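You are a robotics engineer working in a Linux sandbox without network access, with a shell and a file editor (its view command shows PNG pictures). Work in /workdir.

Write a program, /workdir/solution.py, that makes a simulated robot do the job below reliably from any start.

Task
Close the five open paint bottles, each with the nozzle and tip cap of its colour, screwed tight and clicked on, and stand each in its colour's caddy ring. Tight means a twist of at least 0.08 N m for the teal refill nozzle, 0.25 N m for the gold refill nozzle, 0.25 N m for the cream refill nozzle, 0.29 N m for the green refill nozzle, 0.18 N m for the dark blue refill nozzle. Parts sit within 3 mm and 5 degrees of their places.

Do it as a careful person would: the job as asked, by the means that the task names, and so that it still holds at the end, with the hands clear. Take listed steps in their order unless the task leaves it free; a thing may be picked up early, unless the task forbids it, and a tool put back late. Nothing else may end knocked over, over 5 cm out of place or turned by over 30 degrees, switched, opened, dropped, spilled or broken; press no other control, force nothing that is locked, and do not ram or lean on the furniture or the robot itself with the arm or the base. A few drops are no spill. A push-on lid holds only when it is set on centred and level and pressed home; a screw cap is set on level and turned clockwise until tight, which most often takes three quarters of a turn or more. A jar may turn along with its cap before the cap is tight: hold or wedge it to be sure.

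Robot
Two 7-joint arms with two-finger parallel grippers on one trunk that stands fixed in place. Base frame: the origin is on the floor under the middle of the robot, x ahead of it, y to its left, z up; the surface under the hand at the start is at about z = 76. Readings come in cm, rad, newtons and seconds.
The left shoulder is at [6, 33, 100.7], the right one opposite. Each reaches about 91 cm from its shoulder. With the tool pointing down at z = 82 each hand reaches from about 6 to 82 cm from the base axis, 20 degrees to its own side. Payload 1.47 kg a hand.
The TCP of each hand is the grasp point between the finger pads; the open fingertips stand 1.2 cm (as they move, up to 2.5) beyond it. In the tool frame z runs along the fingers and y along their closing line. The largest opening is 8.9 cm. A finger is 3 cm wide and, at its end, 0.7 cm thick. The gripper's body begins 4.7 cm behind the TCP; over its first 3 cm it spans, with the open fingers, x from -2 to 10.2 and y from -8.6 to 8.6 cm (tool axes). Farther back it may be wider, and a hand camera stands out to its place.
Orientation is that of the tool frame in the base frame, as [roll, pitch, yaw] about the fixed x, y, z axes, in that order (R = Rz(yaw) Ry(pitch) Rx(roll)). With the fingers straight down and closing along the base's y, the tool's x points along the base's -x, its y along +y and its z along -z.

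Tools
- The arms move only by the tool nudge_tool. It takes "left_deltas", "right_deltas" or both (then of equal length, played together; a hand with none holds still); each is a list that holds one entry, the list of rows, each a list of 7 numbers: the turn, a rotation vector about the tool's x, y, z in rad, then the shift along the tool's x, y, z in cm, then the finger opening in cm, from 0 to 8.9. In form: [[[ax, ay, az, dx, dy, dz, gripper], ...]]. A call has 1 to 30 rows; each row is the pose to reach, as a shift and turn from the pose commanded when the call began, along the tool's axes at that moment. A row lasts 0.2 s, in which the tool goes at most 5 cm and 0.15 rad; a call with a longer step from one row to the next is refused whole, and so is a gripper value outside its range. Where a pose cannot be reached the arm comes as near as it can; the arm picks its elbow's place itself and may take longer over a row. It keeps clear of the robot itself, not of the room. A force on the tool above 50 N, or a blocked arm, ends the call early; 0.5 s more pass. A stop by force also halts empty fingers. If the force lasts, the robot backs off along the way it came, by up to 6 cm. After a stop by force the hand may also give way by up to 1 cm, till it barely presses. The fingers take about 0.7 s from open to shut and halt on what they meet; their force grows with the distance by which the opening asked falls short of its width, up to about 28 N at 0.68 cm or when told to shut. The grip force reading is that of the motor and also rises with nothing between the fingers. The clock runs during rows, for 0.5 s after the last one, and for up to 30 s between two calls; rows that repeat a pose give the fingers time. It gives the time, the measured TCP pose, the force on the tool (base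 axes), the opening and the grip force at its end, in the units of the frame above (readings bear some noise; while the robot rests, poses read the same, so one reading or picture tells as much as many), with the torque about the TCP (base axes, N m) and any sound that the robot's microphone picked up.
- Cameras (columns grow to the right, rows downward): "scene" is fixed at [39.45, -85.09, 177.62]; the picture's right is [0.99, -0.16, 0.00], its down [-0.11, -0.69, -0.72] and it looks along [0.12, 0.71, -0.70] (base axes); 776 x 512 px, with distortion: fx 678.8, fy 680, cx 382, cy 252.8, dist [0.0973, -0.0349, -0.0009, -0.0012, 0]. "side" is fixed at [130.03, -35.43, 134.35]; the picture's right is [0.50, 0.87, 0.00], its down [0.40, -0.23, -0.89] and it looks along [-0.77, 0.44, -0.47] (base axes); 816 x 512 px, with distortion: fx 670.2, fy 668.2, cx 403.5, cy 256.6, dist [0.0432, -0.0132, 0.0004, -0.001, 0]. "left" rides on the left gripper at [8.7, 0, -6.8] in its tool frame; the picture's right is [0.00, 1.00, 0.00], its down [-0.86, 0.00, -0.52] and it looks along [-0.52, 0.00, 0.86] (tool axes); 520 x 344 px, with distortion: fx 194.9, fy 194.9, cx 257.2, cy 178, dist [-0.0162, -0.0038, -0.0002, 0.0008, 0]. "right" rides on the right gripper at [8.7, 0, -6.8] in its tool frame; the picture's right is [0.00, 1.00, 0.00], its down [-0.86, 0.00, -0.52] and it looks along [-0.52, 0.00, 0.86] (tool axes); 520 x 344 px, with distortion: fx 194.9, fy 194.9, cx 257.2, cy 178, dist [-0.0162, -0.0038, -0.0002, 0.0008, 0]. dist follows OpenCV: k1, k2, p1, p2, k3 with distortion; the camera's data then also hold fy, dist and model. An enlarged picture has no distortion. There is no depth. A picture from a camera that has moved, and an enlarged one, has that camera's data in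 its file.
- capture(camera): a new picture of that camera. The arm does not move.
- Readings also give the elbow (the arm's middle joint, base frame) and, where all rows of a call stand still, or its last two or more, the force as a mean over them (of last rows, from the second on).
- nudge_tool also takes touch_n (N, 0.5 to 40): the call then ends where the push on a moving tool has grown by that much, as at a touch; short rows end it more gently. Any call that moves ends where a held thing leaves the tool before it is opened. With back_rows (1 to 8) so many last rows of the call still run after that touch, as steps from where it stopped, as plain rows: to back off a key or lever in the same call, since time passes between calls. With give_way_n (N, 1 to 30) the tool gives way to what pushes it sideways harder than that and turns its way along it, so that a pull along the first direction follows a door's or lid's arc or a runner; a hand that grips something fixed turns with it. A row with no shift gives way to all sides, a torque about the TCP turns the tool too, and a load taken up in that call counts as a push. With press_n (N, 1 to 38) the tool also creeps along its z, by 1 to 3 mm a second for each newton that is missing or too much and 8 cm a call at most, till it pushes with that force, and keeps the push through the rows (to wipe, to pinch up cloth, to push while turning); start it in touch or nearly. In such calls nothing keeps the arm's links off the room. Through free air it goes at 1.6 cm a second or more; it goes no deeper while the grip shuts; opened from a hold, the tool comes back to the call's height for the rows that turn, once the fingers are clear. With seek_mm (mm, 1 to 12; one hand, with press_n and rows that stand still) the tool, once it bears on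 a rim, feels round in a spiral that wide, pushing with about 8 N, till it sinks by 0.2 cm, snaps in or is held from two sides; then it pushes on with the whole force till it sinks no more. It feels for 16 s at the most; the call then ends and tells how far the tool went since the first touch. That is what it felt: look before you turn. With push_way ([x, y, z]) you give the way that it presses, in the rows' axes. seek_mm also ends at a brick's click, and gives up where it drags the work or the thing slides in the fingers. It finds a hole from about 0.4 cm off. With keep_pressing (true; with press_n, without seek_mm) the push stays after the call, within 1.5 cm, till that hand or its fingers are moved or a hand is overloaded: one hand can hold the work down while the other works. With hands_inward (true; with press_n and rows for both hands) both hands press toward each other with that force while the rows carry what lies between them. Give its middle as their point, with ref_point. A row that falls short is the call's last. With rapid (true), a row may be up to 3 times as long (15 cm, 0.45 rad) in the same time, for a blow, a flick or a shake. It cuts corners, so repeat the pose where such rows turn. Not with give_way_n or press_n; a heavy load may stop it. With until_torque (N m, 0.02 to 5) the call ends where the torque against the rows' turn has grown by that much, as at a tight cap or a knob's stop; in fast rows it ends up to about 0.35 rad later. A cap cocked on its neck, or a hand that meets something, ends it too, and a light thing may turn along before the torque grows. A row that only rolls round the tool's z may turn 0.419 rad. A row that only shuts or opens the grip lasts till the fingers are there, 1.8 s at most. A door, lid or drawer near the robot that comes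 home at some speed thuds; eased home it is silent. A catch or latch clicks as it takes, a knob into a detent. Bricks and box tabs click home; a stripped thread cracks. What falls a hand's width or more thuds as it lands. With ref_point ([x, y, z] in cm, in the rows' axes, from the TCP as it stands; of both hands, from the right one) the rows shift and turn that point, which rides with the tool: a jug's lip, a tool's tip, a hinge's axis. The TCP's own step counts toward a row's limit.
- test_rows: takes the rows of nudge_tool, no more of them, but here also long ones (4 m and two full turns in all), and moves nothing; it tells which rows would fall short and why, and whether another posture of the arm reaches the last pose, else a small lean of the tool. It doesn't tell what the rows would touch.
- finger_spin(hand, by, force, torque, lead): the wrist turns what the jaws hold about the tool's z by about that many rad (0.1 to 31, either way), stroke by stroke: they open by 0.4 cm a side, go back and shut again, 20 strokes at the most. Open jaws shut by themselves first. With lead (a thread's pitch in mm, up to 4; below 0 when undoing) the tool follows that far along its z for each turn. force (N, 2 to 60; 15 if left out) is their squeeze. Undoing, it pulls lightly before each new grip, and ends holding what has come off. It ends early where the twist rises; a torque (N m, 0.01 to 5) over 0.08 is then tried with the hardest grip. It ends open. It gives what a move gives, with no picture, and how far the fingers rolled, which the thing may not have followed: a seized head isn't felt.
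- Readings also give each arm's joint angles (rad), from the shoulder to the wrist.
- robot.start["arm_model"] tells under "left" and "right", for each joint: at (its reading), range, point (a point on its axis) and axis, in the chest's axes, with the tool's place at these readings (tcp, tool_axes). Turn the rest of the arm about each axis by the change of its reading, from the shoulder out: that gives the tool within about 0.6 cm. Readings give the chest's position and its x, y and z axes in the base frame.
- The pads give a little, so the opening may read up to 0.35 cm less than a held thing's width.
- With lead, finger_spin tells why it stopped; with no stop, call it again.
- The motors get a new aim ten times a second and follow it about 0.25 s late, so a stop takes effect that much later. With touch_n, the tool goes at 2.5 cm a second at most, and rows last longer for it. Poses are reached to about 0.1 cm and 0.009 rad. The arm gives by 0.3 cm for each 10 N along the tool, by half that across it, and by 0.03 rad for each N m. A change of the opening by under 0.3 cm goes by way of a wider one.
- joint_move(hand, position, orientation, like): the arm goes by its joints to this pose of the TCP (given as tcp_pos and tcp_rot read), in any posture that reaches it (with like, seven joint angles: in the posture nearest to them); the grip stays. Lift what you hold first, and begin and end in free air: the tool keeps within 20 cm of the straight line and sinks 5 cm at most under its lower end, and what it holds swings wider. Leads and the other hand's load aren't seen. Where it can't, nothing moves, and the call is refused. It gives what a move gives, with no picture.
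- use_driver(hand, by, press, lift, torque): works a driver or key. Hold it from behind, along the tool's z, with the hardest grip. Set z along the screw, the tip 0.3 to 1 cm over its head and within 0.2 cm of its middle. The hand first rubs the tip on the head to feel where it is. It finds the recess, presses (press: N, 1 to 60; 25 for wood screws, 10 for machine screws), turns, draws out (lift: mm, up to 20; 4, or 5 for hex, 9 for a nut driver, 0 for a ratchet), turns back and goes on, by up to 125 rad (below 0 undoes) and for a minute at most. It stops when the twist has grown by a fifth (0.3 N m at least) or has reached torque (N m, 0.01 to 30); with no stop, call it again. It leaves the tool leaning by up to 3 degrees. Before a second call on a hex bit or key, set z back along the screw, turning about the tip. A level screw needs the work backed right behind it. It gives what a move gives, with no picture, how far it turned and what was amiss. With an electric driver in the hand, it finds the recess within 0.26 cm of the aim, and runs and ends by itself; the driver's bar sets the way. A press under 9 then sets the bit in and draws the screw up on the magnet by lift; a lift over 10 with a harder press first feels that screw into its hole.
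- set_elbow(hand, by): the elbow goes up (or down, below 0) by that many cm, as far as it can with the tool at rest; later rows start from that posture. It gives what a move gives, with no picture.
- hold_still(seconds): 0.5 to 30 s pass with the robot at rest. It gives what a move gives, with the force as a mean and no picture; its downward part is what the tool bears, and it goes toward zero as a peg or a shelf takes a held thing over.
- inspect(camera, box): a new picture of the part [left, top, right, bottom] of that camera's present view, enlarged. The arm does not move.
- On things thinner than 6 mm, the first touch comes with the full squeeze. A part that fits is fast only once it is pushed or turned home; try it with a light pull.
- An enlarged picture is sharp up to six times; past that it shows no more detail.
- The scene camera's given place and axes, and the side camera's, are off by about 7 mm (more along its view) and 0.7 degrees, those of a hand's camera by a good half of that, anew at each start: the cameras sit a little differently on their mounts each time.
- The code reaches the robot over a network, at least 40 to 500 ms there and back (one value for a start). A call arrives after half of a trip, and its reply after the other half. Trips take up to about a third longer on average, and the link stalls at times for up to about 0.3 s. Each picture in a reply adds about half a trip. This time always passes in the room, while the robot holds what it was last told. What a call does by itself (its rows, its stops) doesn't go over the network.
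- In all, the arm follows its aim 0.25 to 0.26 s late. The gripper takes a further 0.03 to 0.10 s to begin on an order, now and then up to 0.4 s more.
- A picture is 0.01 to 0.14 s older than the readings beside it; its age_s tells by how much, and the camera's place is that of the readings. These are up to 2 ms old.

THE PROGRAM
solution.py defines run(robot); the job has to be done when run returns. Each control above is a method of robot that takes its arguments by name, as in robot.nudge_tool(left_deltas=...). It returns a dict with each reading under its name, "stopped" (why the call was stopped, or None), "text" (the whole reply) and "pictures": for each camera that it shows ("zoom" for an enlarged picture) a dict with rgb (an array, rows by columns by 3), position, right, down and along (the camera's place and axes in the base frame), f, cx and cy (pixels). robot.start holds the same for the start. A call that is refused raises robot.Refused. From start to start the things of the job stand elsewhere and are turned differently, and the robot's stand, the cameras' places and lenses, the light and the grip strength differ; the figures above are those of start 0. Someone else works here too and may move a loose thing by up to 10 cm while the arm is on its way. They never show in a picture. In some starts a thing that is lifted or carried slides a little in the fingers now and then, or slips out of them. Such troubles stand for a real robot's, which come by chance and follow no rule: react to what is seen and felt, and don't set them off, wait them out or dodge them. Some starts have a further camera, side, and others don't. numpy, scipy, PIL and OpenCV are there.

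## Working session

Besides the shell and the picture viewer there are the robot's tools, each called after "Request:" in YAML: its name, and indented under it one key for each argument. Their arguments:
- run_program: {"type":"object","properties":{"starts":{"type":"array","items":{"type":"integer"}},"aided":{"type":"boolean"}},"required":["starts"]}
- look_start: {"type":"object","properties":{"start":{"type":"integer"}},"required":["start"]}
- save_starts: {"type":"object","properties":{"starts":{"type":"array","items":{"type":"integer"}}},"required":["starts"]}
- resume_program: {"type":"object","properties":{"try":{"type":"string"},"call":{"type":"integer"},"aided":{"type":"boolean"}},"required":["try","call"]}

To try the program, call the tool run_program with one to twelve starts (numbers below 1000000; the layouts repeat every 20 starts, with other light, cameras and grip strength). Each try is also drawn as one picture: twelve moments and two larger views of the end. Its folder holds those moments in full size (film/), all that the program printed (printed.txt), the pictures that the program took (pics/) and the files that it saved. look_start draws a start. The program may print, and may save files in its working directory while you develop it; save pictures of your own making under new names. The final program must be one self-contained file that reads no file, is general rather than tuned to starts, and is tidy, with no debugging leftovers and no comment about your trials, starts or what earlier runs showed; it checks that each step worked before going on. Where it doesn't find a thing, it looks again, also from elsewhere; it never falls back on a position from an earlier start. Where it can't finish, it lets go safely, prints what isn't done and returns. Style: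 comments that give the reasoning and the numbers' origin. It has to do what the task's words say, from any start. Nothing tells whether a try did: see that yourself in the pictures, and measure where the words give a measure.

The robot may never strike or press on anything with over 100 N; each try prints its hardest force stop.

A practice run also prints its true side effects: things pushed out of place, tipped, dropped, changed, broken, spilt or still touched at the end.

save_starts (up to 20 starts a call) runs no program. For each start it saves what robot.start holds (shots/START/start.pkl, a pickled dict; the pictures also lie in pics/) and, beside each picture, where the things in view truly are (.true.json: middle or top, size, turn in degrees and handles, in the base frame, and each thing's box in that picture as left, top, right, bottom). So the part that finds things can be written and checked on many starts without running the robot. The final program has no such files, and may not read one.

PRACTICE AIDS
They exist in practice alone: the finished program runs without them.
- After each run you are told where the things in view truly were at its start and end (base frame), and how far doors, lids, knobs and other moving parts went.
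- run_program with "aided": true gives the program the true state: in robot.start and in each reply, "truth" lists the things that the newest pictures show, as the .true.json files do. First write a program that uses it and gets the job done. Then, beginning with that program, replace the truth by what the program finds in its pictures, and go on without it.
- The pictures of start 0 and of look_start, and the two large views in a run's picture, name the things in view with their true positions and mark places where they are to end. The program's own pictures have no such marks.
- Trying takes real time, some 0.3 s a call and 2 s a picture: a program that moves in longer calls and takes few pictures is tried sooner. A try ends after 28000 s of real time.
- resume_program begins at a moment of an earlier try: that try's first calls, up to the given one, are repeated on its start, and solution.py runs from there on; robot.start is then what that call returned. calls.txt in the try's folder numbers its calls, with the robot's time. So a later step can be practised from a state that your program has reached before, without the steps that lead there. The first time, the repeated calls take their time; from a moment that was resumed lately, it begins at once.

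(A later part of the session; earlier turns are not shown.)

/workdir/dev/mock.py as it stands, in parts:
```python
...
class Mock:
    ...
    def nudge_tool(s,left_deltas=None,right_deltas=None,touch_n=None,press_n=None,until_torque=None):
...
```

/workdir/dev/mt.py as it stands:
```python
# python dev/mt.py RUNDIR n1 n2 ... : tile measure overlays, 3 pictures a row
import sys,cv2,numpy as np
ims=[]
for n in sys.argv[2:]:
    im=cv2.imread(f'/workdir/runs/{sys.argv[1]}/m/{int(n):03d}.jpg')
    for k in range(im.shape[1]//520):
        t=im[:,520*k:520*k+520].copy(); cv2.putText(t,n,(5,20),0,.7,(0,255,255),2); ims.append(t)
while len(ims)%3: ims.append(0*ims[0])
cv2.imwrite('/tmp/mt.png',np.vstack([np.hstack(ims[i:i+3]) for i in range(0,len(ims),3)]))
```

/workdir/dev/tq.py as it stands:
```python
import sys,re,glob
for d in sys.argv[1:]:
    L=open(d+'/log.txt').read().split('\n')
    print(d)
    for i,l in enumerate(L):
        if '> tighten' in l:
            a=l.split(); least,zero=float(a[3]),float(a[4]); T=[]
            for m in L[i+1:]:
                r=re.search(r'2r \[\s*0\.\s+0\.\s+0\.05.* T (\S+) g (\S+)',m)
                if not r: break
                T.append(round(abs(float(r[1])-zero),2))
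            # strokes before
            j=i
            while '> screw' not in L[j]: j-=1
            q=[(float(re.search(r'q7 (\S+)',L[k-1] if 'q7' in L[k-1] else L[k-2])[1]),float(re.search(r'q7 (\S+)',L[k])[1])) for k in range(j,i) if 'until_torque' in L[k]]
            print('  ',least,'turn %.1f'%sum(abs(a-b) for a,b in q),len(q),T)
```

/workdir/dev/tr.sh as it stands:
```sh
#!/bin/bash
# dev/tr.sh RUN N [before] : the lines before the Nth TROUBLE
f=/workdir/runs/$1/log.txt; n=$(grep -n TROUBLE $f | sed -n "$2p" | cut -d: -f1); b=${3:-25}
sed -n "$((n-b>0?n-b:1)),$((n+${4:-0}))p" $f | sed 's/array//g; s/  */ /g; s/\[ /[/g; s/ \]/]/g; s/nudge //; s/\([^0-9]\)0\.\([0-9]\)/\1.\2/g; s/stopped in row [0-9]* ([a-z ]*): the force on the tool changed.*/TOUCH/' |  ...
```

Request:
run_program:
  starts: [400,401,402,405,406,409,411,413,414,415,418,419]
  aided: true

```text
start 400: the program ran to its end; ended at 1651 s after 850 calls; force stops 0; side effects: none; picture: runs/016_start400/film.png
truly, at the start (base frame, cm): bottle caddy middle [69.4, 15.6, 79.0], turned 105.0 degrees; teal refill bottle middle [56.0, 22.1, 82.9], turned -92.0 degrees; gold refill bottle middle [64.5, 53.0, 82.9], turned -89.0 degrees; cream refill bottle middle [72.3, 37.0, 82.9], turned 41.0 degrees; green refill bottle middle [44.6, 27.9, 82.9], turned 81.0 degrees; dark blue refill bottle middle [43.5, 38.3, 82.9], turned -29.0 degrees; teal refill nozzle middle [42.0, 0.9, 78.9], turned -135.0 degrees; teal tip cap middle [46.2, -27.2, 77.1], turned 78.0 degrees; gold refill nozzle middle [65.9, -17.1, 78.9], turned -105.0 degrees; gold tip cap middle [53.9, -13.6, 77.9], turned 42.0 degrees; cream refill nozzle middle [72.1, -13.1, 78.9], turned -113.0 degrees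; cream tip cap middle [42.8, -24.3, 77.1], turned 93.0 degrees; green refill nozzle middle [56.1, -18.0, 78.9], turned -137.0 degrees; green tip cap middle [48.1, 21.7, 77.9], turned -177.0 degrees; dark blue refill nozzle middle [58.7, 13.7, 78.9], turned 145.0 degrees; dark blue tip cap middle [47.0, 1.2, 78.7], turned -12.0 degrees
truly, at the end (base frame, cm): bottle caddy middle [69.4, 15.6, 79.0], turned 105.0 degrees; teal refill bottle middle [72.6, 4.1, 84.1], turned -168.0 degrees; gold refill bottle middle [71.0, 9.9, 84.1], turned -89.0 degrees; cream refill bottle middle [69.5, 15.6, 84.1], turned 16.0 degrees; green refill bottle middle [68.0, 21.4, 84.1], turned 131.0 degrees; dark blue refill bottle middle [66.4, 27.3, 84.1], turned 10.0 degrees; teal refill nozzle middle [72.6, 4.1, 91.2], turned -16.0 degrees; teal tip cap middle [72.6, 4.1, 92.8], turned 92.0 degrees; gold refill nozzle middle [71.0, 9.9, 91.2], turned 120.0 degrees; gold tip cap middle [71.0, 9.9, 92.8], turned 104.0 degrees; cream refill nozzle middle [69.5, 15.6, 91.2], turned 54.0 degrees; cream tip cap middle [69.5, 15.6, 92.8], turned 129.0 degrees; green refill nozzle middle [68.0, 21.4, 91.2], turned -125.0 degrees; green tip cap middle [68.0, 21.4, 92.8], turned -123.0 degrees; dark blue refill nozzle middle [66.4, 27.3, 91.2], turned 45.0 degrees; dark blue tip cap middle [66.4, 27.3, 92.8], turned 84.0 degrees
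cream: the cream cap is not where it should be.
All five bottles are closed and in their rings.
calls 850 real 2862 cpu 204

start 401: the program ran to its end; ended at 1939 s after 990 calls; force stops 0; side effects: none; picture: runs/016_start401/film.png
truly, at the start (base frame, cm): bottle caddy middle [63.0, 5.0, 79.0], turned -90.0 degrees; teal refill bottle middle [52.0, 16.6, 82.9], turned 17.0 degrees; gold refill bottle middle [65.0, 49.2, 78.2], turned 167.0 degrees; cream refill bottle middle [69.4, 35.9, 82.9], turned -94.0 degrees; green refill bottle middle [38.1, 16.9, 82.9], turned 77.0 degrees; dark blue refill bottle middle [46.8, 30.8, 82.9], turned 154.0 degrees; teal refill nozzle middle [51.0, -14.6, 78.9], turned -170.0 degrees; teal tip cap middle [54.0, -2.8, 77.9], turned 161.0 degrees; gold refill nozzle middle [71.8, 7.1, 78.1], turned 86.0 degrees; gold tip cap middle [38.2, 1.9, 77.9], turned -41.0 degrees; cream refill nozzle middle [59.3, -27.1, 78.9], turned -36.0 degrees; cream tip cap middle [43.7, -17.7, 78.7], turned 18.0 degrees; green refill nozzle middle [55.3, -9.4, 78.9], turned -4.0 degrees; green tip cap middle [34.7, -8.8, 77.1], turned -9.0 degrees; dark blue refill nozzle middle [51.0, -24.8, 78.9], turned -121.0 degrees; dark blue tip cap middle [48.4, -9.5, 77.9], turned -171.0 degrees
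truly, at the end (base frame, cm): bottle caddy middle [63.0, 5.0, 79.0], turned -90.0 degrees; teal refill bottle middle [63.1, 17.0, 84.1], turned 11.0 degrees; gold refill bottle middle [63.0, 11.0, 84.1], turned 93.0 degrees; cream refill bottle middle [63.0, 5.0, 84.1], turned -81.0 degrees; green refill bottle middle [63.0, -1.0, 84.1], turned 49.0 degrees; dark blue refill bottle middle [63.0, -7.0, 84.1], turned 163.0 degrees; teal refill nozzle middle [63.1, 17.0, 91.2], turned 123.0 degrees; teal tip cap middle [63.1, 17.0, 92.8], turned -74.0 degrees; gold refill nozzle middle [63.0, 11.0, 91.2], turned -152.0 degrees; gold tip cap middle [63.0, 11.0, 92.8], turned -74.0 degrees; cream refill nozzle middle [63.0, 5.0, 91.2], turned -132.0 degrees; cream tip cap middle [63.0, 5.0, 92.8], turned 137.0 degrees; green refill nozzle middle [63.0, -1.0, 91.2], turned 163.0 degrees; green tip cap middle [63.0, -1.0, 92.8], turned -98.0 degrees; dark blue refill nozzle middle [63.0, -7.0, 91.2], turned -121.0 degrees; dark blue tip cap middle [63.0, -7.0, 92.8], turned -73.0 degrees
teal: the fingers did not close on the teal cap.
teal: the teal cap is the other way round.
gold: there is no way to carry the gold bottle on.
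All five bottles are closed and in their rings.
calls 990 real 3066 cpu 224

start 402: the program ran to its end; ended at 1499 s after 797 calls; force stops 0; side effects: none; picture: runs/016_start402/film.png
truly, at the start (base frame, cm): bottle caddy middle [66.5, 11.0, 79.0], turned 99.0 degrees; teal refill bottle middle [40.7, 18.2, 82.9], turned -76.0 degrees; gold refill bottle middle [69.9, 47.2, 82.9], turned -82.0 degrees; cream refill bottle middle [62.9, 48.5, 82.9], turned 131.0 degrees; green refill bottle middle [54.8, 19.3, 82.9], turned -139.0 degrees; dark blue refill bottle middle [48.0, 58.4, 78.2], turned 177.0 degrees; teal refill nozzle middle [47.0, -36.4, 78.1], turned 76.0 degrees; teal tip cap middle [41.0, -10.0, 77.9], turned 73.0 degrees; gold refill nozzle middle [75.7, -15.8, 76.9], turned -139.0 degrees; gold tip cap middle [50.3, -14.1, 77.9], turned 7.0 degrees; cream refill nozzle middle [63.4, -14.7, 78.9], turned -92.0 degrees; cream tip cap middle [49.7, -32.1, 77.1], turned -127.0 degrees; green refill nozzle middle [48.5, 4.0, 78.9], turned 114.0 degrees; green tip cap middle [46.7, -31.6, 77.1], turned -148.0 degrees; dark blue refill nozzle middle [56.7, -29.9, 78.1], turned -79.0 degrees; dark blue tip cap middle [51.6, -8.6, 77.9], turned 148.0 degrees
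truly, at the end (base frame, cm): bottle caddy middle [66.5, 11.0, 79.0], turned 99.0 degrees; teal refill bottle middle [68.3, -0.8, 84.1], turned -140.0 degrees; gold refill bottle middle [67.4, 5.0, 84.1], turned -92.0 degrees; cream refill bottle middle [66.5, 11.0, 84.1], turned 46.0 degrees; green refill bottle middle [65.6, 16.9, 84.1], turned -113.0 degrees; dark blue refill bottle middle [64.6, 22.9, 84.1], turned 46.0 degrees; teal refill nozzle middle [68.3, -0.8, 91.2], turned -4.0 degrees; teal tip cap middle [68.3, -0.8, 92.8], turned -37.0 degrees; gold refill nozzle middle [67.4, 5.0, 91.2], turned -3.0 degrees; gold tip cap middle [67.4, 5.0, 92.8], turned 165.0 degrees; cream refill nozzle middle [66.5, 11.0, 91.2], turned 96.0 degrees; cream tip cap middle [66.5, 11.0, 92.8], turned -136.0 degrees; green refill nozzle middle [65.6, 16.9, 91.2], turned -19.0 degrees; green tip cap middle [65.6, 16.9, 92.8], turned 163.0 degrees; dark blue refill nozzle middle [64.6, 22.9, 91.2], turned 145.0 degrees; dark blue tip cap middle [64.6, 22.9, 92.8], turned 169.0 degrees
gold: there is no way to carry the gold nozzle on.
All five bottles are closed and in their rings.
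calls 797 real 2653 cpu 157

start 405: the program ran to its end; ended at 1642 s after 805 calls; force stops 0; side effects: none; picture: runs/016_start405/film.png
truly, at the start (base frame, cm): bottle caddy middle [62.2, 6.2, 79.0], turned -90.0 degrees; teal refill bottle middle [46.8, 12.0, 82.9], turned -94.0 degrees; gold refill bottle middle [68.1, 39.8, 82.9], turned -80.0 degrees; cream refill bottle middle [66.1, 31.4, 82.9], turned -122.0 degrees; green refill bottle middle [55.8, 41.4, 82.9], turned 103.0 degrees; dark blue refill bottle middle [37.7, 5.8, 82.9], turned 56.0 degrees; teal refill nozzle middle [48.1, -12.0, 78.9], turned -161.0 degrees; teal tip cap middle [41.1, -1.8, 77.9], turned 44.0 degrees; gold refill nozzle middle [66.2, -30.9, 78.9], turned 108.0 degrees; gold tip cap middle [54.8, -24.8, 77.9], turned -157.0 degrees; cream refill nozzle middle [61.5, -13.8, 78.9], turned 27.0 degrees; cream tip cap middle [44.5, -18.3, 78.7], turned -8.0 degrees; green refill nozzle middle [55.8, -1.1, 78.9], turned -7.0 degrees; green tip cap middle [45.0, 0.7, 77.9], turned 118.0 degrees; dark blue refill nozzle middle [51.5, -39.5, 78.1], turned -73.0 degrees; dark blue tip cap middle [39.8, 13.4, 77.9], turned -155.0 degrees
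truly, at the end (base frame, cm): bottle caddy middle [62.2, 6.2, 79.0], turned -90.0 degrees; teal refill bottle middle [62.2, 18.1, 84.1], turned -53.0 degrees; gold refill bottle middle [62.2, 12.1, 84.1], turned -134.0 degrees; cream refill bottle middle [62.2, 6.3, 84.1], turned -160.0 degrees; green refill bottle middle [62.3, 0.2, 84.1], turned 37.0 degrees; dark blue refill bottle middle [62.2, -5.7, 84.1], turned 56.0 degrees; teal refill nozzle middle [62.2, 18.1, 91.2], turned 44.0 degrees; teal tip cap middle [62.2, 18.1, 92.8], turned 101.0 degrees; gold refill nozzle middle [62.2, 12.1, 91.2], turned -59.0 degrees; gold tip cap middle [62.2, 12.1, 92.8], turned -166.0 degrees; cream refill nozzle middle [62.2, 6.3, 91.2], turned -107.0 degrees; cream tip cap middle [62.2, 6.3, 92.8], turned 49.0 degrees; green refill nozzle middle [62.3, 0.2, 91.2], turned 163.0 degrees; green tip cap middle [62.3, 0.2, 92.8], turned 118.0 degrees; dark blue refill nozzle middle [62.2, -5.7, 91.2], turned 136.0 degrees; dark blue tip cap middle [62.2, -5.7, 92.8], turned -175.0 degrees
All five bottles are closed and in their rings.
calls 805 real 2699 cpu 164

start 406: the program ran to its end; ended at 1919 s after 846 calls; force stops 0; side effects: none; picture: runs/016_start406/film.png
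truly, at the start (base frame, cm): bottle caddy middle [67.3, -4.0, 79.0], turned -89.0 degrees; teal refill bottle middle [58.2, 6.9, 82.9], turned -48.0 degrees; gold refill bottle middle [65.6, 23.0, 82.9], turned -148.0 degrees; cream refill bottle middle [73.3, 28.9, 82.9], turned -22.0 degrees; green refill bottle middle [48.0, 39.8, 78.2], turned 18.0 degrees; dark blue refill bottle middle [44.9, 10.6, 82.9], turned 171.0 degrees; teal refill nozzle middle [54.1, -41.2, 78.9], turned -125.0 degrees; teal tip cap middle [51.7, -6.1, 77.9], turned 10.0 degrees; gold refill nozzle middle [64.7, -28.9, 78.9], turned -36.0 degrees; gold tip cap middle [56.7, -19.3, 77.9], turned 58.0 degrees; cream refill nozzle middle [63.0, -40.2, 78.9], turned -71.0 degrees; cream tip cap middle [44.2, -15.4, 77.9], turned 142.0 degrees; green refill nozzle middle [57.4, -1.1, 78.9], turned 166.0 degrees; green tip cap middle [56.5, -10.3, 77.9], turned 157.0 degrees; dark blue refill nozzle middle [44.5, -4.9, 78.9], turned -17.0 degrees; dark blue tip cap middle [44.7, -31.9, 77.9], turned 86.0 degrees
truly, at the end (base frame, cm): bottle caddy middle [67.3, -4.0, 79.0], turned -89.0 degrees; teal refill bottle middle [67.1, 8.1, 84.1], turned -56.0 degrees; gold refill bottle middle [67.1, 2.1, 84.1], turned 140.0 degrees; cream refill bottle middle [67.3, -4.0, 84.1], turned -52.0 degrees; green refill bottle middle [67.5, -9.9, 84.1], turned 175.0 degrees; dark blue refill bottle middle [67.6, -16.1, 84.1], turned 133.0 degrees; teal refill nozzle middle [67.1, 8.1, 91.2], turned 122.0 degrees; teal tip cap middle [67.1, 8.1, 92.8], turned 30.0 degrees; gold refill nozzle middle [67.1, 2.1, 91.2], turned 153.0 degrees; gold tip cap middle [67.1, 2.1, 92.8], turned 62.0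 degrees; cream refill nozzle middle [67.3, -4.0, 91.2], turned 179.0 degrees; cream tip cap middle [67.3, -4.0, 92.8], turned 134.0 degrees; green refill nozzle middle [67.5, -9.9, 91.2], turned -35.0 degrees; green tip cap middle [67.5, -9.9, 92.8], turned 98.0 degrees; dark blue refill nozzle middle [67.6, -16.1, 91.2], turned 125.0 degrees; dark blue tip cap middle [67.6, -16.1, 92.8], turned 167.0 degrees
cream: the cream nozzle is not where it should be.
All five bottles are closed and in their rings.
calls 846 real 3058 cpu 171

start 409: the program ran to its end; ended at 1545 s after 763 calls; force stops 0; side effects: none; picture: runs/016_start409/film.png
truly, at the start (base frame, cm): bottle caddy middle [73.0, 5.0, 79.0], turned -90.0 degrees; teal refill bottle middle [51.8, 21.2, 82.9], turned 45.0 degrees; gold refill bottle middle [67.6, 40.3, 82.9], turned -140.0 degrees; cream refill bottle middle [75.5, 25.6, 82.9], turned 40.0 degrees; green refill bottle middle [57.2, 42.4, 82.9], turned 88.0 degrees; dark blue refill bottle middle [61.9, 5.5, 82.9], turned 53.0 degrees; teal refill nozzle middle [44.9, -4.6, 78.1], turned -29.0 degrees; teal tip cap middle [56.8, -6.3, 77.9], turned 76.0 degrees; gold refill nozzle middle [76.0, -14.6, 78.9], turned -162.0 degrees; gold tip cap middle [45.8, 5.6, 77.1], turned -104.0 degrees; cream refill nozzle middle [73.4, -19.7, 78.9], turned 127.0 degrees; cream tip cap middle [51.1, -13.4, 77.9], turned -21.0 degrees; green refill nozzle middle [62.9, -26.0, 78.9], turned 91.0 degrees; green tip cap middle [68.5, -26.6, 77.9], turned 85.0 degrees; dark blue refill nozzle middle [61.5, -17.4, 78.9], turned -5.0 degrees; dark blue tip cap middle [51.5, -35.6, 77.1], turned -41.0 degrees
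truly, at the end (base frame, cm): bottle caddy middle [73.0, 5.0, 79.0], turned -90.0 degrees; teal refill bottle middle [73.1, 16.9, 84.1], turned -9.0 degrees; gold refill bottle middle [73.1, 10.9, 84.1], turned -101.0 degrees; cream refill bottle middle [73.1, 5.0, 84.1], turned -93.0 degrees; green refill bottle middle [73.0, -0.9, 84.1], turned 27.0 degrees; dark blue refill bottle middle [73.0, -7.0, 84.1], turned 38.0 degrees; teal refill nozzle middle [73.1, 16.9, 91.2], turned 141.0 degrees; teal tip cap middle [73.1, 16.9, 92.8], turned 52.0 degrees; gold refill nozzle middle [73.1, 10.9, 91.2], turned 135.0 degrees; gold tip cap middle [73.1, 10.9, 92.8], turned -21.0 degrees; cream refill nozzle middle [73.1, 5.0, 91.2], turned -60.0 degrees; cream tip cap middle [73.1, 5.0, 92.8], turned -142.0 degrees; green refill nozzle middle [73.0, -0.9, 91.2], turned 142.0 degrees; green tip cap middle [73.0, -0.9, 92.8], turned 84.0 degrees; dark blue refill nozzle middle [73.0, -7.0, 91.2], turned 121.0 degrees; dark blue tip cap middle [73.0, -7.0, 92.8], turned 64.0 degrees
All five bottles are closed and in their rings.
calls 763 real 2575 cpu 181

start 411: the program ran to its end; ended at 1671 s after 729 calls; force stops 0; side effects: none; picture: runs/016_start411/film.png
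truly, at the start (base frame, cm): bottle caddy middle [70.1, -2.6, 79.0], turned 86.0 degrees; teal refill bottle middle [44.4, 3.3, 82.9], turned 4.0 degrees; gold refill bottle middle [64.2, 36.6, 82.9], turned -48.0 degrees; cream refill bottle middle [73.8, 17.0, 82.9], turned 93.0 degrees; green refill bottle middle [62.9, 25.1, 82.9], turned 98.0 degrees; dark blue refill bottle middle [53.5, 6.2, 82.9], turned -84.0 degrees; teal refill nozzle middle [61.3, -5.6, 78.9], turned -74.0 degrees; teal tip cap middle [61.9, -11.0, 77.9], turned -10.0 degrees; gold refill nozzle middle [65.4, -37.7, 78.9], turned -4.0 degrees; gold tip cap middle [47.8, -39.7, 77.1], turned -35.0 degrees; cream refill nozzle middle [64.1, -31.3, 78.9], turned 89.0 degrees; cream tip cap middle [41.7, -38.9, 77.1], turned 67.0 degrees; green refill nozzle middle [61.0, -48.1, 78.1], turned 134.0 degrees; green tip cap middle [56.8, 12.0, 77.9], turned 120.0 degrees; dark blue refill nozzle middle [60.3, -42.9, 78.1], turned 164.0 degrees; dark blue tip cap middle [42.1, -4.2, 77.9], turned 123.0 degrees
truly, at the end (base frame, cm): bottle caddy middle [70.1, -2.6, 79.0], turned 86.0 degrees; teal refill bottle middle [69.3, -14.7, 84.1], turned -6.0 degrees; gold refill bottle middle [69.6, -8.6, 84.1], turned -153.0 degrees; cream refill bottle middle [70.1, -2.6, 84.1], turned -77.0 degrees; green refill bottle middle [70.6, 3.3, 84.1], turned 60.0 degrees; dark blue refill bottle middle [70.9, 9.3, 84.1], turned -42.0 degrees; teal refill nozzle middle [69.3, -14.7, 91.2], turned 111.0 degrees; teal tip cap middle [69.3, -14.7, 92.8], turned -4.0 degrees; gold refill nozzle middle [69.6, -8.6, 91.2], turned -162.0 degrees; gold tip cap middle [69.6, -8.6, 92.8], turned 40.0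 degrees; cream refill nozzle middle [70.1, -2.6, 91.2], turned -109.0 degrees; cream tip cap middle [70.1, -2.6, 92.8], turned 167.0 degrees; green refill nozzle middle [70.6, 3.3, 91.2], turned -74.0 degrees; green tip cap middle [70.6, 3.3, 92.8], turned 113.0 degrees; dark blue refill nozzle middle [70.9, 9.3, 91.2], turned 137.0 degrees; dark blue tip cap middle [70.9, 9.3, 92.8], turned -165.0 degrees
All five bottles are closed and in their rings.
calls 729 real 2767 cpu 159

start 413: the program ran to its end; ended at 1734 s after 931 calls; force stops 0; side effects: none; picture: runs/016_start413/film.png
truly, at the start (base frame, cm): bottle caddy middle [63.0, 5.0, 79.0], turned -90.0 degrees; teal refill bottle middle [37.8, 18.1, 82.9], turned -91.0 degrees; gold refill bottle middle [60.0, 38.9, 82.9], turned -46.0 degrees; cream refill bottle middle [67.9, 31.6, 82.9], turned 162.0 degrees; green refill bottle middle [49.5, 10.7, 82.9], turned -23.0 degrees; dark blue refill bottle middle [49.2, 51.2, 78.2], turned -178.0 degrees; teal refill nozzle middle [56.9, -20.8, 78.9], turned 56.0 degrees; teal tip cap middle [45.2, -27.8, 78.7], turned -156.0 degrees; gold refill nozzle middle [65.6, -13.6, 78.9], turned -78.0 degrees; gold tip cap middle [47.8, -1.1, 77.9], turned 10.0 degrees; cream refill nozzle middle [65.9, -30.2, 78.9], turned 10.0 degrees; cream tip cap middle [35.4, -19.5, 77.1], turned -116.0 degrees; green refill nozzle middle [53.7, -1.5, 78.9], turned -107.0 degrees; green tip cap middle [35.0, 8.1, 77.1], turned 65.0 degrees; dark blue refill nozzle middle [55.4, -38.1, 76.9], turned -21.0 degrees; dark blue tip cap middle [55.7, 3.5, 77.9], turned 47.0 degrees
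truly, at the end (base frame, cm): bottle caddy middle [63.0, 5.0, 79.0], turned -90.0 degrees; teal refill bottle middle [63.1, 17.0, 84.1], turned -108.0 degrees; gold refill bottle middle [63.0, 11.0, 84.1], turned -166.0 degrees; cream refill bottle middle [63.0, 4.9, 84.1], turned 81.0 degrees; green refill bottle middle [63.1, -1.0, 84.1], turned -34.0 degrees; dark blue refill bottle middle [62.9, -7.0, 84.1], turned 172.0 degrees; teal refill nozzle middle [63.1, 17.0, 91.2], turned 167.0 degrees; teal tip cap middle [63.1, 17.0, 92.8], turned -99.0 degrees; gold refill nozzle middle [63.0, 11.0, 91.2], turned 73.0 degrees; gold tip cap middle [63.0, 11.0, 92.8], turned -55.0 degrees; cream refill nozzle middle [63.0, 4.9, 91.2], turned 121.0 degrees; cream tip cap middle [63.0, 4.9, 92.8], turned 119.0 degrees; green refill nozzle middle [63.1, -1.0, 91.2], turned 68.0 degrees; green tip cap middle [63.1, -1.0, 92.8], turned 71.0 degrees; dark blue refill nozzle middle [62.9, -7.0, 91.2], turned 46.0 degrees; dark blue tip cap middle [62.9, -7.0, 92.8], turned 42.0 degrees
cream: the cream nozzle slipped in the fingers.
All five bottles are closed and in their rings.
calls 931 real 3021 cpu 240

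start 414: the program ran to its end; ended at 1742 s after 909 calls; force stops 0; side effects: none; picture: runs/016_start414/film.png
truly, at the start (base frame, cm): bottle caddy middle [73.8, -1.4, 79.0], turned 89.0 degrees; teal refill bottle middle [49.5, 47.8, 78.2], turned -175.0 degrees; gold refill bottle middle [69.7, 29.5, 82.9], turned -36.0 degrees; cream refill bottle middle [68.7, 44.2, 78.2], turned 166.0 degrees; green refill bottle middle [42.9, 9.9, 82.9], turned -34.0 degrees; dark blue refill bottle middle [48.6, 19.8, 82.9], turned 159.0 degrees; teal refill nozzle middle [62.7, -22.3, 78.9], turned -9.0 degrees; teal tip cap middle [56.2, -16.1, 77.9], turned 21.0 degrees; gold refill nozzle middle [67.0, -43.6, 76.9], turned 51.0 degrees; gold tip cap middle [49.7, 12.1, 77.9], turned -128.0 degrees; cream refill nozzle middle [69.1, -32.5, 78.9], turned -44.0 degrees; cream tip cap middle [43.4, -32.1, 77.9], turned -135.0 degrees; green refill nozzle middle [62.4, 9.9, 78.9], turned -2.0 degrees; green tip cap middle [50.7, -9.9, 77.9], turned 149.0 degrees; dark blue refill nozzle middle [45.5, -6.0, 78.9], turned -170.0 degrees; dark blue tip cap middle [54.3, -12.8, 77.9], turned -11.0 degrees
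truly, at the end (base frame, cm): bottle caddy middle [73.8, -1.4, 79.0], turned 89.0 degrees; teal refill bottle middle [73.8, -13.4, 84.1], turned -3.0 degrees; gold refill bottle middle [73.8, -7.4, 84.1], turned -117.0 degrees; cream refill bottle middle [73.8, -1.4, 84.1], turned -18.0 degrees; green refill bottle middle [73.9, 4.5, 84.1], turned -77.0 degrees; dark blue refill bottle middle [73.9, 10.5, 84.1], turned -131.0 degrees; teal refill nozzle middle [73.8, -13.4, 91.2], turned 141.0 degrees; teal tip cap middle [73.8, -13.4, 92.8], turned 118.0 degrees; gold refill nozzle middle [73.8, -7.4, 91.2], turned -123.0 degrees; gold tip cap middle [73.8, -7.4, 92.8], turned -180.0 degrees; cream refill nozzle middle [73.8, -1.4, 91.2], turned 122.0 degrees; cream tip cap middle [73.8, -1.4, 92.8], turned -157.0 degrees; green refill nozzle middle [73.9, 4.5, 91.2], turned 147.0 degrees; green tip cap middle [73.9, 4.5, 92.8], turned 136.0 degrees; dark blue refill nozzle middle [73.9, 10.5, 91.2], turned 129.0 degrees; dark blue tip cap middle [73.9, 10.5, 92.8], turned 165.0 degrees
gold: there is no way to carry the gold nozzle on.
teal: the fingers did not close on the teal nozzle.
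All five bottles are closed and in their rings.
calls 908 real 2889 cpu 197

start 415: the program ran to its end; ended at 1790 s after 839 calls; force stops 1, the hardest at 50 N; side effects: none; picture: runs/016_start415/film.png
truly, at the start (base frame, cm): bottle caddy middle [68.0, 0.0, 79.0], turned -90.0 degrees; teal refill bottle middle [50.0, 9.4, 82.9], turned -43.0 degrees; gold refill bottle middle [76.9, 26.3, 82.6], turned 178.0 degrees; cream refill bottle middle [64.7, 31.0, 82.9], turned -164.0 degrees; green refill bottle middle [59.1, 14.0, 82.9], turned -167.0 degrees; dark blue refill bottle middle [51.1, 46.4, 78.2], turned -180.0 degrees; teal refill nozzle middle [58.1, -34.0, 78.9], turned -118.0 degrees; teal tip cap middle [58.4, -39.1, 77.1], turned 89.0 degrees; gold refill nozzle middle [74.9, -27.5, 78.9], turned -4.0 degrees; gold tip cap middle [44.3, 13.4, 77.9], turned -101.0 degrees; cream refill nozzle middle [66.9, -20.4, 78.9], turned 25.0 degrees; cream tip cap middle [55.2, -2.8, 77.9], turned -90.0 degrees; green refill nozzle middle [63.4, -33.5, 78.9], turned 119.0 degrees; green tip cap middle [52.4, -3.4, 77.9], turned 57.0 degrees; dark blue refill nozzle middle [56.4, -25.8, 78.9], turned 94.0 degrees; dark blue tip cap middle [59.6, -9.9, 77.9], turned 163.0 degrees
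truly, at the end (base frame, cm): bottle caddy middle [68.0, 0.0, 79.0], turned -90.0 degrees; teal refill bottle middle [67.9, 12.1, 84.1], turned -65.0 degrees; gold refill bottle middle [68.0, 6.1, 84.1], turned 107.0 degrees; cream refill bottle middle [68.0, -0.1, 84.1], turned 149.0 degrees; green refill bottle middle [68.0, -6.0, 84.1], turned 150.0 degrees; dark blue refill bottle middle [67.9, -11.9, 84.1], turned -12.0 degrees; teal refill nozzle middle [67.9, 12.1, 91.2], turned 71.0 degrees; teal tip cap middle [67.9, 12.1, 92.8], turned -172.0 degrees; gold refill nozzle middle [68.0, 6.1, 91.2], turned 90.0 degrees; gold tip cap middle [68.0, 6.1, 92.8], turned 146.0 degrees; cream refill nozzle middle [68.0, -0.1, 91.2], turned -119.0 degrees; cream tip cap middle [68.0, -0.1, 92.8], turned -105.0 degrees; green refill nozzle middle [68.0, -6.0, 91.2], turned -114.0 degrees; green tip cap middle [68.0, -6.0, 92.8], turned -4.0 degrees; dark blue refill nozzle middle [67.9, -11.9, 91.2], turned -103.0 degrees; dark blue tip cap middle [67.9, -11.9, 92.8], turned 156.0 degrees
gold: the left arm was stopped (stopped in row 1 (left hand): the force on the tool passed its limit at 50 N (the readings are from after the stop); the commanded pose is now the measured one).
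All five bottles are closed and in their rings.
calls 839 real 2869 cpu 164

start 418: the program ran to its end; ended at 1726 s after 795 calls; force stops 0; side effects: none; picture: runs/016_start418/film.png
truly, at the start (base frame, cm): bottle caddy middle [63.8, 10.4, 79.0], turned -89.0 degrees; teal refill bottle middle [45.3, 47.6, 82.9], turned -43.0 degrees; gold refill bottle middle [63.9, 57.1, 78.2], turned -179.0 degrees; cream refill bottle middle [62.6, 41.1, 82.9], turned -129.0 degrees; green refill bottle middle [53.8, 37.6, 82.9], turned 168.0 degrees; dark blue refill bottle middle [43.5, 14.2, 82.9], turned -59.0 degrees; teal refill nozzle middle [53.4, -9.2, 78.9], turned 33.0 degrees; teal tip cap middle [40.5, 5.4, 77.9], turned -13.0 degrees; gold refill nozzle middle [57.7, -24.5, 78.9], turned 14.0 degrees; gold tip cap middle [49.6, 11.6, 77.9], turned 12.0 degrees; cream refill nozzle middle [69.7, -12.2, 78.9], turned -167.0 degrees; cream tip cap middle [57.0, -14.2, 77.9], turned -21.0 degrees; green refill nozzle middle [46.1, 8.3, 78.9], turned 106.0 degrees; green tip cap middle [47.4, 24.1, 77.9], turned -87.0 degrees; dark blue refill nozzle middle [55.2, 2.6, 78.9], turned 102.0 degrees; dark blue tip cap middle [40.8, -23.6, 77.9], turned -172.0 degrees
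truly, at the end (base frame, cm): bottle caddy middle [63.8, 10.4, 79.0], turned -89.0 degrees; teal refill bottle middle [63.6, 22.4, 84.1], turned -97.0 degrees; gold refill bottle middle [63.7, 16.4, 84.1], turned 29.0 degrees; cream refill bottle middle [63.9, 10.3, 84.1], turned -157.0 degrees; green refill bottle middle [63.9, 4.3, 84.1], turned -166.0 degrees; dark blue refill bottle middle [64.2, -1.5, 84.1], turned -72.0 degrees; teal refill nozzle middle [63.6, 22.4, 91.2], turned -83.0 degrees; teal tip cap middle [63.6, 22.4, 92.8], turned 25.0 degrees; gold refill nozzle middle [63.7, 16.4, 91.2], turned -26.0 degrees; gold tip cap middle [63.7, 16.4, 92.8], turned 26.0 degrees; cream refill nozzle middle [63.9, 10.3, 91.2], turned 40.0 degrees; cream tip cap middle [63.9, 10.3, 92.8], turned 10.0 degrees; green refill nozzle middle [63.9, 4.3, 91.2], turned 8.0 degrees; green tip cap middle [63.9, 4.3, 92.8], turned -30.0 degrees; dark blue refill nozzle middle [64.2, -1.5, 91.2], turned -56.0 degrees; dark blue tip cap middle [64.2, -1.5, 92.8], turned 114.0 degrees
gold: there is no way to carry the gold bottle on.
All five bottles are closed and in their rings.
calls 795 real 2862 cpu 148

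start 419: the program ran to its end; ended at 1626 s after 794 calls; force stops 0; side effects: none; picture: runs/016_start419/film.png
truly, at the start (base frame, cm): bottle caddy middle [67.2, 17.3, 79.0], turned 90.0 degrees; teal refill bottle middle [55.9, 9.0, 82.9], turned -96.0 degrees; gold refill bottle middle [72.1, 52.4, 82.9], turned 154.0 degrees; cream refill bottle middle [73.9, 38.2, 82.9], turned -150.0 degrees; green refill bottle middle [46.5, 37.7, 82.9], turned 0.0 degrees; dark blue refill bottle middle [53.9, 53.8, 82.9], turned 82.0 degrees; teal refill nozzle middle [58.3, 14.1, 78.9], turned 170.0 degrees; teal tip cap middle [54.9, -18.0, 77.9], turned -45.0 degrees; gold refill nozzle middle [75.8, -13.7, 78.9], turned -80.0 degrees; gold tip cap middle [46.1, -2.0, 77.9], turned 50.0 degrees; cream refill nozzle middle [74.5, -5.0, 78.9], turned 129.0 degrees; cream tip cap middle [49.7, -26.0, 77.1], turned 2.0 degrees; green refill nozzle middle [40.3, 6.6, 78.1], turned -53.0 degrees; green tip cap middle [57.5, -7.0, 77.9], turned 142.0 degrees; dark blue refill nozzle middle [60.8, -15.6, 78.9], turned 9.0 degrees; dark blue tip cap middle [49.7, 14.6, 77.9], turned 150.0 degrees
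truly, at the end (base frame, cm): bottle caddy middle [67.2, 17.3, 79.0], turned 90.0 degrees; teal refill bottle middle [67.2, 5.3, 84.1], turned -91.0 degrees; gold refill bottle middle [67.2, 11.3, 84.1], turned -110.0 degrees; cream refill bottle middle [67.2, 17.4, 84.1], turned -164.0 degrees; green refill bottle middle [67.1, 23.3, 84.1], turned -7.0 degrees; dark blue refill bottle middle [67.1, 29.3, 84.1], turned 65.0 degrees; teal refill nozzle middle [67.2, 5.3, 91.2], turned -34.0 degrees; teal tip cap middle [67.2, 5.3, 92.8], turned 36.0 degrees; gold refill nozzle middle [67.2, 11.3, 91.2], turned -133.0 degrees; gold tip cap middle [67.2, 11.3, 92.8], turned 149.0 degrees; cream refill nozzle middle [67.2, 17.4, 91.2], turned -40.0 degrees; cream tip cap middle [67.2, 17.4, 92.8], turned -57.0 degrees; green refill nozzle middle [67.1, 23.3, 91.2], turned -158.0 degrees; green tip cap middle [67.1, 23.3, 92.8], turned 144.0 degrees; dark blue refill nozzle middle [67.1, 29.3, 91.2], turned -126.0 degrees; dark blue tip cap middle [67.1, 29.3, 92.8], turned -168.0 degrees
All five bottles are closed and in their rings.
calls 794 real 2644 cpu 140
```

```bash
cd /workdir; W=210 dev/tr.sh 016_start415 1 14 22; grep -h "heard" runs/016_*/log.txt | sed 's/.*heard/heard/' | cut -c1-40 | sort | uniq -c
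```

```text
 > back_out left (1922)
 #532 t1139 l 9r [0. 0. 0. -3.36 -0. -4.97 6.88] {'touch_n': 8} -> [55.01 11.6 90.17] F [-.2, 1.1, -.9] T .04 g 6.87 q7 .813 
 > park left (1925)
 #533 t1144 l 19r [.44 1.13 .65 -15.69 -43.12 -19.31 6.88] -> [24. 44.1 111.9] F [-.2, -.4, .2] T .0 g 6.87 q7 -.112 
 > fit_on gold cap (1930)
 > take gold cap (1932)
 > clasp gold cap (1932)
 #534 t1147 l 1r [0. 0. 0. 0. 0. 0. 2.92] -> [24.04 44.1 111.85] F [-.1, -.2, -.8] T .01 g 2.86 q7 -.112 
 #535 t1152 l 19r [0. -0. -1.53 10.33 35.11 23.87 2.92] -> [44.36 13.48 88.22] F [-.2, .1, 1.1] T -.01 g 2.86 q7 2.084 
 # off commanded [.12 -.03 .18]
 M64 gold cap moved [.19 -.13 .01] turn .0 rate .52/1.0 err [.19 .05 .01] tilt .0/0 age 0
 #537 t1154 l 2r [0. -0. -0. -.19 .06 1.02 2.92] -> [44.36 13.35 87.16] F [-.8, -.2, .8] T .01 g 2.86 q7 2.093 
 #538 t1158 l 13r [0. -0. -0. -.01 -0. 7.02 2.92] {'touch_n': 4} -> [44.24 13.28 80.05] F [.1, -.3, -.6] T .01 g 2.86 q7 1.906 
 #539 t1159 l 1r [0. 0. 0. 0. 0. 0. 0.] -> [44.17 13.22 80.06] F [.3, -.9, -.2] T -.06 g 1.27 q7 1.909 stopped in row 1 (left hand): the force on the tool passed its limit at 50 N (the readings 
 TROUBLE the left arm was stopped (stopped in row 1 (left hand): the force on the tool passed its limit at 50 N (the readings are from after the stop); the commanded pose is now the measured one)
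> recover (1948)
 > rescue right (1948)
 > rescue right (1948)
 > park right (1948)
 > rescue left (1948)
 > rescue left (1948)
 > let_go left 2.9699999999999998 (1948)
 #540 t1160 l 1r [0. 0. 0. 0. 0. 0. 2.97] -> [44.16 13.22 80.05] F [-.9, -.5, 1.0] T -.03 g 2.91 q7 1.909 
 > back_out left (1950)
 #541 t1162 l 5r [0. 0. 0. -0. 0. -3. 2.97] {'touch_n': 8} -> [44.14 13.27 83.1] F [.4, -.4, .1] T .02 g 2.91 q7 1.986 
 > park left (1951)
 #542 t1165 l 7r [-0. -0. -0. 6.78 -7.39 -10.91 2.97] -> [35.17 17.86 94.04] F [.1, .3, -.5] T -.01 g 2.91 q7 1.855 
 #543 t1169 l 19r [0. -0. 1.53 28.07 -4.12 -17.99 2.97] -> [24.02 43.95 111.9] F [-.1, .6, -.1] T -.02 g 2.91 q7 .024 
 #544 t1171 joint l -> [24.01 44.05 112.04] F [.4, .0, -.2] T -.01 g 2.91 q7 -.173 
> survey (1960)
 > park left (1960)
 > park right (1960)
 #545 t1173 joint l -> [25.12 35.73 111.02] F [.0, -.4, .4] T .02 g 2.91 q7 -.15 
 #548 t1176 joint l -> [32.09 10.71 111.02] F [.1, .2, .9] T -.04 g 2.91 q7 .899 
 #552 t1178 l 3r [0. 0. 0. 2.58 .17 2.21 2.97] -> [35.51 10.24 111.14] F [.8, .5, .2] T .0 g 2.91 q7 .873 
 #554 t1180 l 3r [-0. -0. -0. -2.66 -3.48 -2.17 2.97] -> [32.25 14.05 111.1] F [.2, .0, -.1] T .03 g 2.91 q7 .819 
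 #556 t1183 joint l -> [48.19 9.73 111.03] F [.1, -.3, -.3] T .01 g 2.91 q7 .747 
     58 heard: snap
      2 heard: snap | stops so far: 1, the harde
```

```bash
cd /workdir; export OMP_NUM_THREADS=1; python dev/mt.py 016_start415 64 65 66; grep -n "gold cap" runs/016_start415/log.txt | cut -c1-140 | head -12; grep -A12 "M65 gold" runs/016_start415/log.txt | cut -c1-170 | head -6; grep -l "passed its limit" runs/*/log.txt
```

```text
53:    gold cap [44.3  13.58 76.8 ] b 1.71 err [0.   0.18 0.  ] tilt 0.0/0 age 0
750: > fit_on gold cap (1930)
751:  > take gold cap (1932)
752:   > clasp gold cap (1932)
756:    M64 gold cap moved [ 0.19 -0.13  0.01] turn 0.0 rate 0.52/1.0 err [0.19 0.05 0.01] tilt 0.0/0 age 0
824:    gold cap [44.11 13.47 76.8 ] b 1.64 err [0.01 0.17 0.  ] tilt 0.0/0 age 0
832: > fit_on gold cap (2118)
833:  > take gold cap (2121)
834:   > clasp gold cap (2121)
838:    M65 gold cap moved [ 0.2  -0.11  0.01] turn 0.0 rate 0.50/1.0 err [0.21 0.06 0.01] tilt 0.0/0 age 0
846:   M66 gold cap moved [-0.05  0.   -0.05] turn 0.2 rate 0.24/0.5 err [ 0.12 -0.04  0.  ] tilt 0.2/1 age 0
848:  > carry left gold cap 3.6 2.92 (2157)
    M65 gold cap moved [ 0.2  -0.11  0.01] turn 0.0 rate 0.50/1.0 err [0.21 0.06 0.01] tilt 0.0/0 age 0
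    #632 t1296 nudge l 2r [-0.   -0.    0.   -0.25 -0.    1.03  2.92]  -> [44.18 13.3  87.15] F [-0.3, 1.3, -0.5] T 0.0 g 2.91 q7 2.307  
    #633 t1300 nudge l 13r [-0.   -0.    0.   -0.01 -0.    7.02  2.92] {'touch_n': 4} -> [44.16 13.3  80.  ] F [-0.2, 0.0, -0.6] T 0.02 g 2.91 q7 2.321  
    #634 t1301 nudge l 1r [0. 0. 0. 0. 0. 0. 0.]  -> [44.16 13.26 80.04] F [-0.5, -0.2, 1.1] T 0.01 g 1.23 q7 2.321  
    grasp left cost 1.9 lean 0 dip 0 h 3.3
   #635 t1303 nudge l 5r [ 0.   0.   0.   0.  -0.  -1.2  0. ]  -> [44.12 13.26 81.25] F [0.1, 0.1, 0.1] T 0.0 g 1.23 q7 2.318  
runs/016_start415/log.txt
```

View /tmp/mt.png

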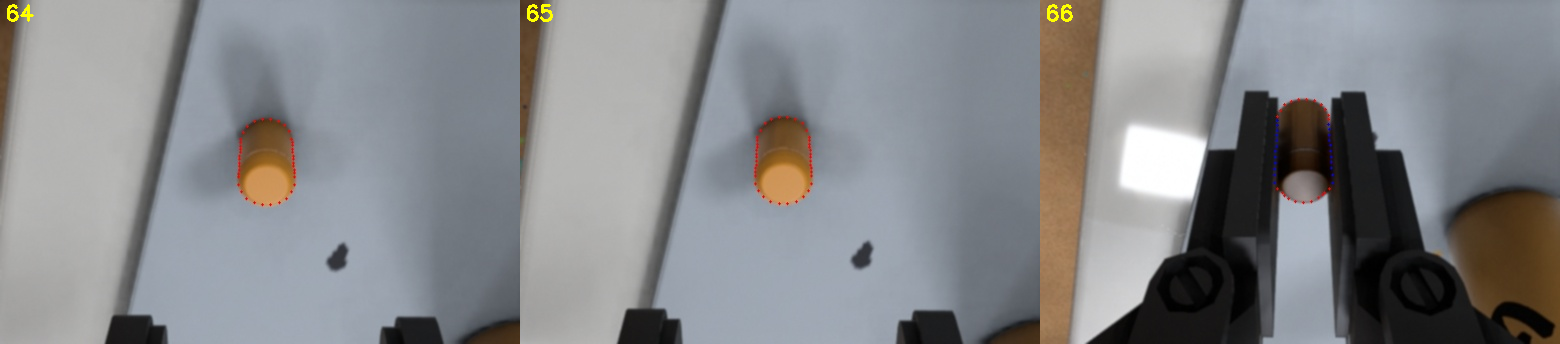

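```bash
cd /workdir; cat > solution.py <<'E'
import numpy as np
def run(robot):
    def rows(R): return robot.nudge_tool(left_deltas=[R])
    r=rows([[0]*7]); print('first', r['stopped'], r['left_finger_gap'], r['left_contact_force'], [l for l in r['text'].split('\n') if 'stop' in l or 'heard' in l])
    rng=np.random.default_rng(0)
    for staged in (0,1):
        out=[]; y=0
        for i in range(45):
            rows([[0]*6+[2.92]])
            d=(.1+.35*rng.random())*(1 if y<0 else -1); y+=d
            rows([[0,0,0,0,d,0,2.92]])
            r=rows([[0]*6+[g] for g in ([1.7,1.05,0] if staged else [0])])
            if r['stopped'] or abs(r['left_finger_gap']-1.23)>.1: out.append((i,round(d,2),r['left_finger_gap'],(r['stopped'] or '')[-130:-80]))
        print(staged,out[:12],r['t'])
E
```

```text
(no output)
```

Request:
resume_program:
  try: "016_start415"
  call: 538
  aided: true

```text
start 415: the program ran to its end; ended at 1490 s after 271 calls; force stops 0; side effects: refill gold tip is still touched; picture: runs/017_start415/film.png
truly, at the start (base frame, cm): bottle caddy middle [68.0, 0.0, 79.0], turned -90.0 degrees; teal refill bottle middle [50.0, 9.4, 82.9], turned -43.0 degrees; gold refill bottle middle [76.9, 26.3, 82.6], turned 178.0 degrees; cream refill bottle middle [64.7, 31.0, 82.9], turned -164.0 degrees; green refill bottle middle [59.1, 14.0, 82.9], turned -167.0 degrees; dark blue refill bottle middle [51.1, 46.4, 78.2], turned -180.0 degrees; teal refill nozzle middle [58.1, -34.0, 78.9], turned -118.0 degrees; teal tip cap middle [58.4, -39.1, 77.1], turned 89.0 degrees; gold refill nozzle middle [74.9, -27.5, 78.9], turned -4.0 degrees; gold tip cap middle [44.3, 13.4, 77.9], turned -101.0 degrees; cream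 refill nozzle middle [66.9, -20.4, 78.9], turned 25.0 degrees; cream tip cap middle [55.2, -2.8, 77.9], turned -90.0 degrees; green refill nozzle middle [63.4, -33.5, 78.9], turned 119.0 degrees; green tip cap middle [52.4, -3.4, 77.9], turned 57.0 degrees; dark blue refill nozzle middle [56.4, -25.8, 78.9], turned 94.0 degrees; dark blue tip cap middle [59.6, -9.9, 77.9], turned 163.0 degrees
truly, at the end (base frame, cm): bottle caddy middle [68.0, -0.1, 79.0], turned -90.0 degrees; teal refill bottle middle [68.0, 11.8, 84.1], turned -64.0 degrees; gold refill bottle middle [52.8, 8.2, 82.9], turned -121.0 degrees; cream refill bottle middle [68.0, -0.1, 84.1], turned 149.0 degrees; green refill bottle middle [68.1, -6.1, 84.1], turned 149.0 degrees; dark blue refill bottle middle [51.1, 46.4, 78.2], turned -180.0 degrees; teal refill nozzle middle [68.0, 11.8, 91.2], turned 71.0 degrees; teal tip cap middle [68.0, 11.8, 92.8], turned -172.0 degrees; gold refill nozzle middle [52.8, 8.2, 90.0], turned -140.0 degrees; gold tip cap middle [44.2, 13.2, 78.1], turned -98.0 degrees; cream refill nozzle middle [68.0, -0.1, 91.2], turned -124.0 degrees; cream tip cap middle [68.0, -0.1, 92.8], turned -106.0 degrees; green refill nozzle middle [68.1, -6.1, 91.2], turned -113.0 degrees; green tip cap middle [68.1, -6.1, 92.8], turned -4.0 degrees; dark blue refill nozzle middle [56.4, -25.8, 78.9], turned 94.0 degrees; dark blue tip cap middle [59.6, -9.9, 77.9], turned 163.0 degrees
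first None 1.24 [0.3, -0.9, -0.7] []
0 [] 1306.0
1 [] 1489.4
```

```bash
cd /workdir; export W=150; for r in 400:"cream cap" 406:"cream nozzle" 414:"teal nozzle" 401:"teal cap" 413:"cream nozzle"; do echo ${r}; grep -n "^ *${r#*:} \|TROUBLE.*${r#*:}" runs/016_start${r%%:*}/log.txt | cut -c1-120 | head -7; done; python dev/tq.py runs/016_* | awk '/turn/{print $1,$3,$(NF-1),$NF}' | sort | awk '{k=$1; a[k]=a[k]" "$2"/"$3$4} END{for(k in a) print k":"a[k]}' | tr -d ']' ; echo; for f in runs/016_*/log.txt; do echo $f $(grep -c "line_up" $f) $(grep -c "> press_again" $f) $(grep -c "> survey" $f) $(grep -c "> shift" $f) $(grep -c "no way to carry" $f); done
```

```text
400:cream cap
54:    cream cap [ 42.82 -24.33  76.  ] b 1.27 err [ 0.02 -0.03  0.  ] tilt 0.0/0 age 0
760:    TROUBLE the cream cap is not where it should be
819:    cream cap [ 40.38 -32.41  76.  ] b 1.32 err [-0.02 -0.01  0.  ] tilt 0.0/0 age 0
406:cream nozzle
46:    cream nozzle [ 63.28 -40.33  76.8 ] b 1.74 err [ 0.28 -0.13  0.  ] tilt 0.0/0 age 0
890:    TROUBLE the cream nozzle is not where it should be
948:    cream nozzle [ 69.64 -36.97  76.8 ] b 1.81 err [ 0.24 -0.07  0.  ] tilt 0.0/0 age 0
414:teal nozzle
46:    teal nozzle [ 62.75 -22.43  76.8 ] b 1.87 err [ 0.05 -0.13  0.  ] tilt 0.0/0 age 0
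608:    TROUBLE the fingers did not close on the teal nozzle
665:    teal nozzle [ 58.21 -19.36  76.8 ] b 1.76 err [ 0.01 -0.06  0.  ] tilt 0.0/0 age 0
401:teal cap
50:    teal cap [53.9  -2.78 76.8 ] b 1.85 err [-0.1   0.02  0.  ] tilt 0.0/0 age 0
160:    TROUBLE the fingers did not close on the teal cap
222:    teal cap [51.48  7.9  77.43] b 1.84 err [-0.09  0.02  0.03] tilt 90.0/88 age 0
239:    TROUBLE the teal cap is the other way round
413:cream nozzle
47:    cream nozzle [ 65.89 -30.22  76.8 ] b 1.55 err [-0.01 -0.02  0.  ] tilt 0.0/0 age 0
525:   TROUBLE the cream nozzle slipped in the fingers
586:    cream nozzle [ 62.04 -24.17  76.8 ] b 1.80 err [0.04 0.03 0.  ] tilt 0.0/0 age 0
0.25: 8.3/0.41,0.43 8.3/0.43,0.4 8.4/0.37,0.4 8.4/0.4,0.45 8.5/0.38,0.41 8.6/0.37,0.4 8.7/0.42,0.41 8.7/0.43,0.48 8.7/0.43,0.4 8.8/0.38,0.5 8.8/0.4,0.43 8.9/0.37,0.42 8.9/0.38,0.43 8.9/0.38,0.45 8.9/0.38,0.4 8.9/0.38,0.4 8.9/0.39,0.46 8.9/0.39,0.4 8.9/0.42,0.47 8.9/0.44,0.44 9.0/0.37,0.42 9.0/0.37,0.45 9.0/0.38,0.45 9.0/0.45,0.44
0.08: 8.4/0.45,0.42 8.5/0.32,0.52 8.7/0.5,0.5 8.7/0.66,0.56 8.8/0.22,0.18 9.0/0.38,0.31 9.0/0.42,0.51 9.1/0.35,0.32 9.1/0.47,0.53 9.1/0.57,0.54 9.1/0.61,0.61 9.2/0.48,0.45
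0.18: 8.5/0.31,0.34 8.7/0.31,0.31 8.7/0.32,0.33 8.8/0.29,0.33 8.9/0.29,0.29 8.9/0.3,0.3 8.9/0.32,0.32 9.0/0.3,0.32 9.0/0.32,0.29 9.0/0.33,0.33 9.1/0.31,0.32 9.1/0.32,0.3
0.29: 8.3/0.42,0.47 8.6/0.42,0.46 8.7/0.45,0.52 8.8/0.45,0.56 8.9/0.43,0.46 8.9/0.45,0.49 8.9/0.45,0.5 8.9/0.48,0.5 9.0/0.42,0.46 9.0/0.42,0.47 9.0/0.47,0.47 9.0/0.51,0.54

runs/016_start400/log.txt 15 0 2 2 0
runs/016_start401/log.txt 18 0 2 5 4
runs/016_start402/log.txt 15 0 1 4 19
runs/016_start405/log.txt 15 0 1 4 0
runs/016_start406/log.txt 15 0 2 2 0
runs/016_start409/log.txt 15 0 1 3 0
runs/016_start411/log.txt 15 0 1 2 0
runs/016_start413/log.txt 16 0 2 5 0
runs/016_start414/log.txt 15 0 2 5 19
runs/016_start415/log.txt 15 0 2 2 0
runs/016_start418/log.txt 15 0 1 4 19
runs/016_start419/log.txt 15 0 1 4 0
```

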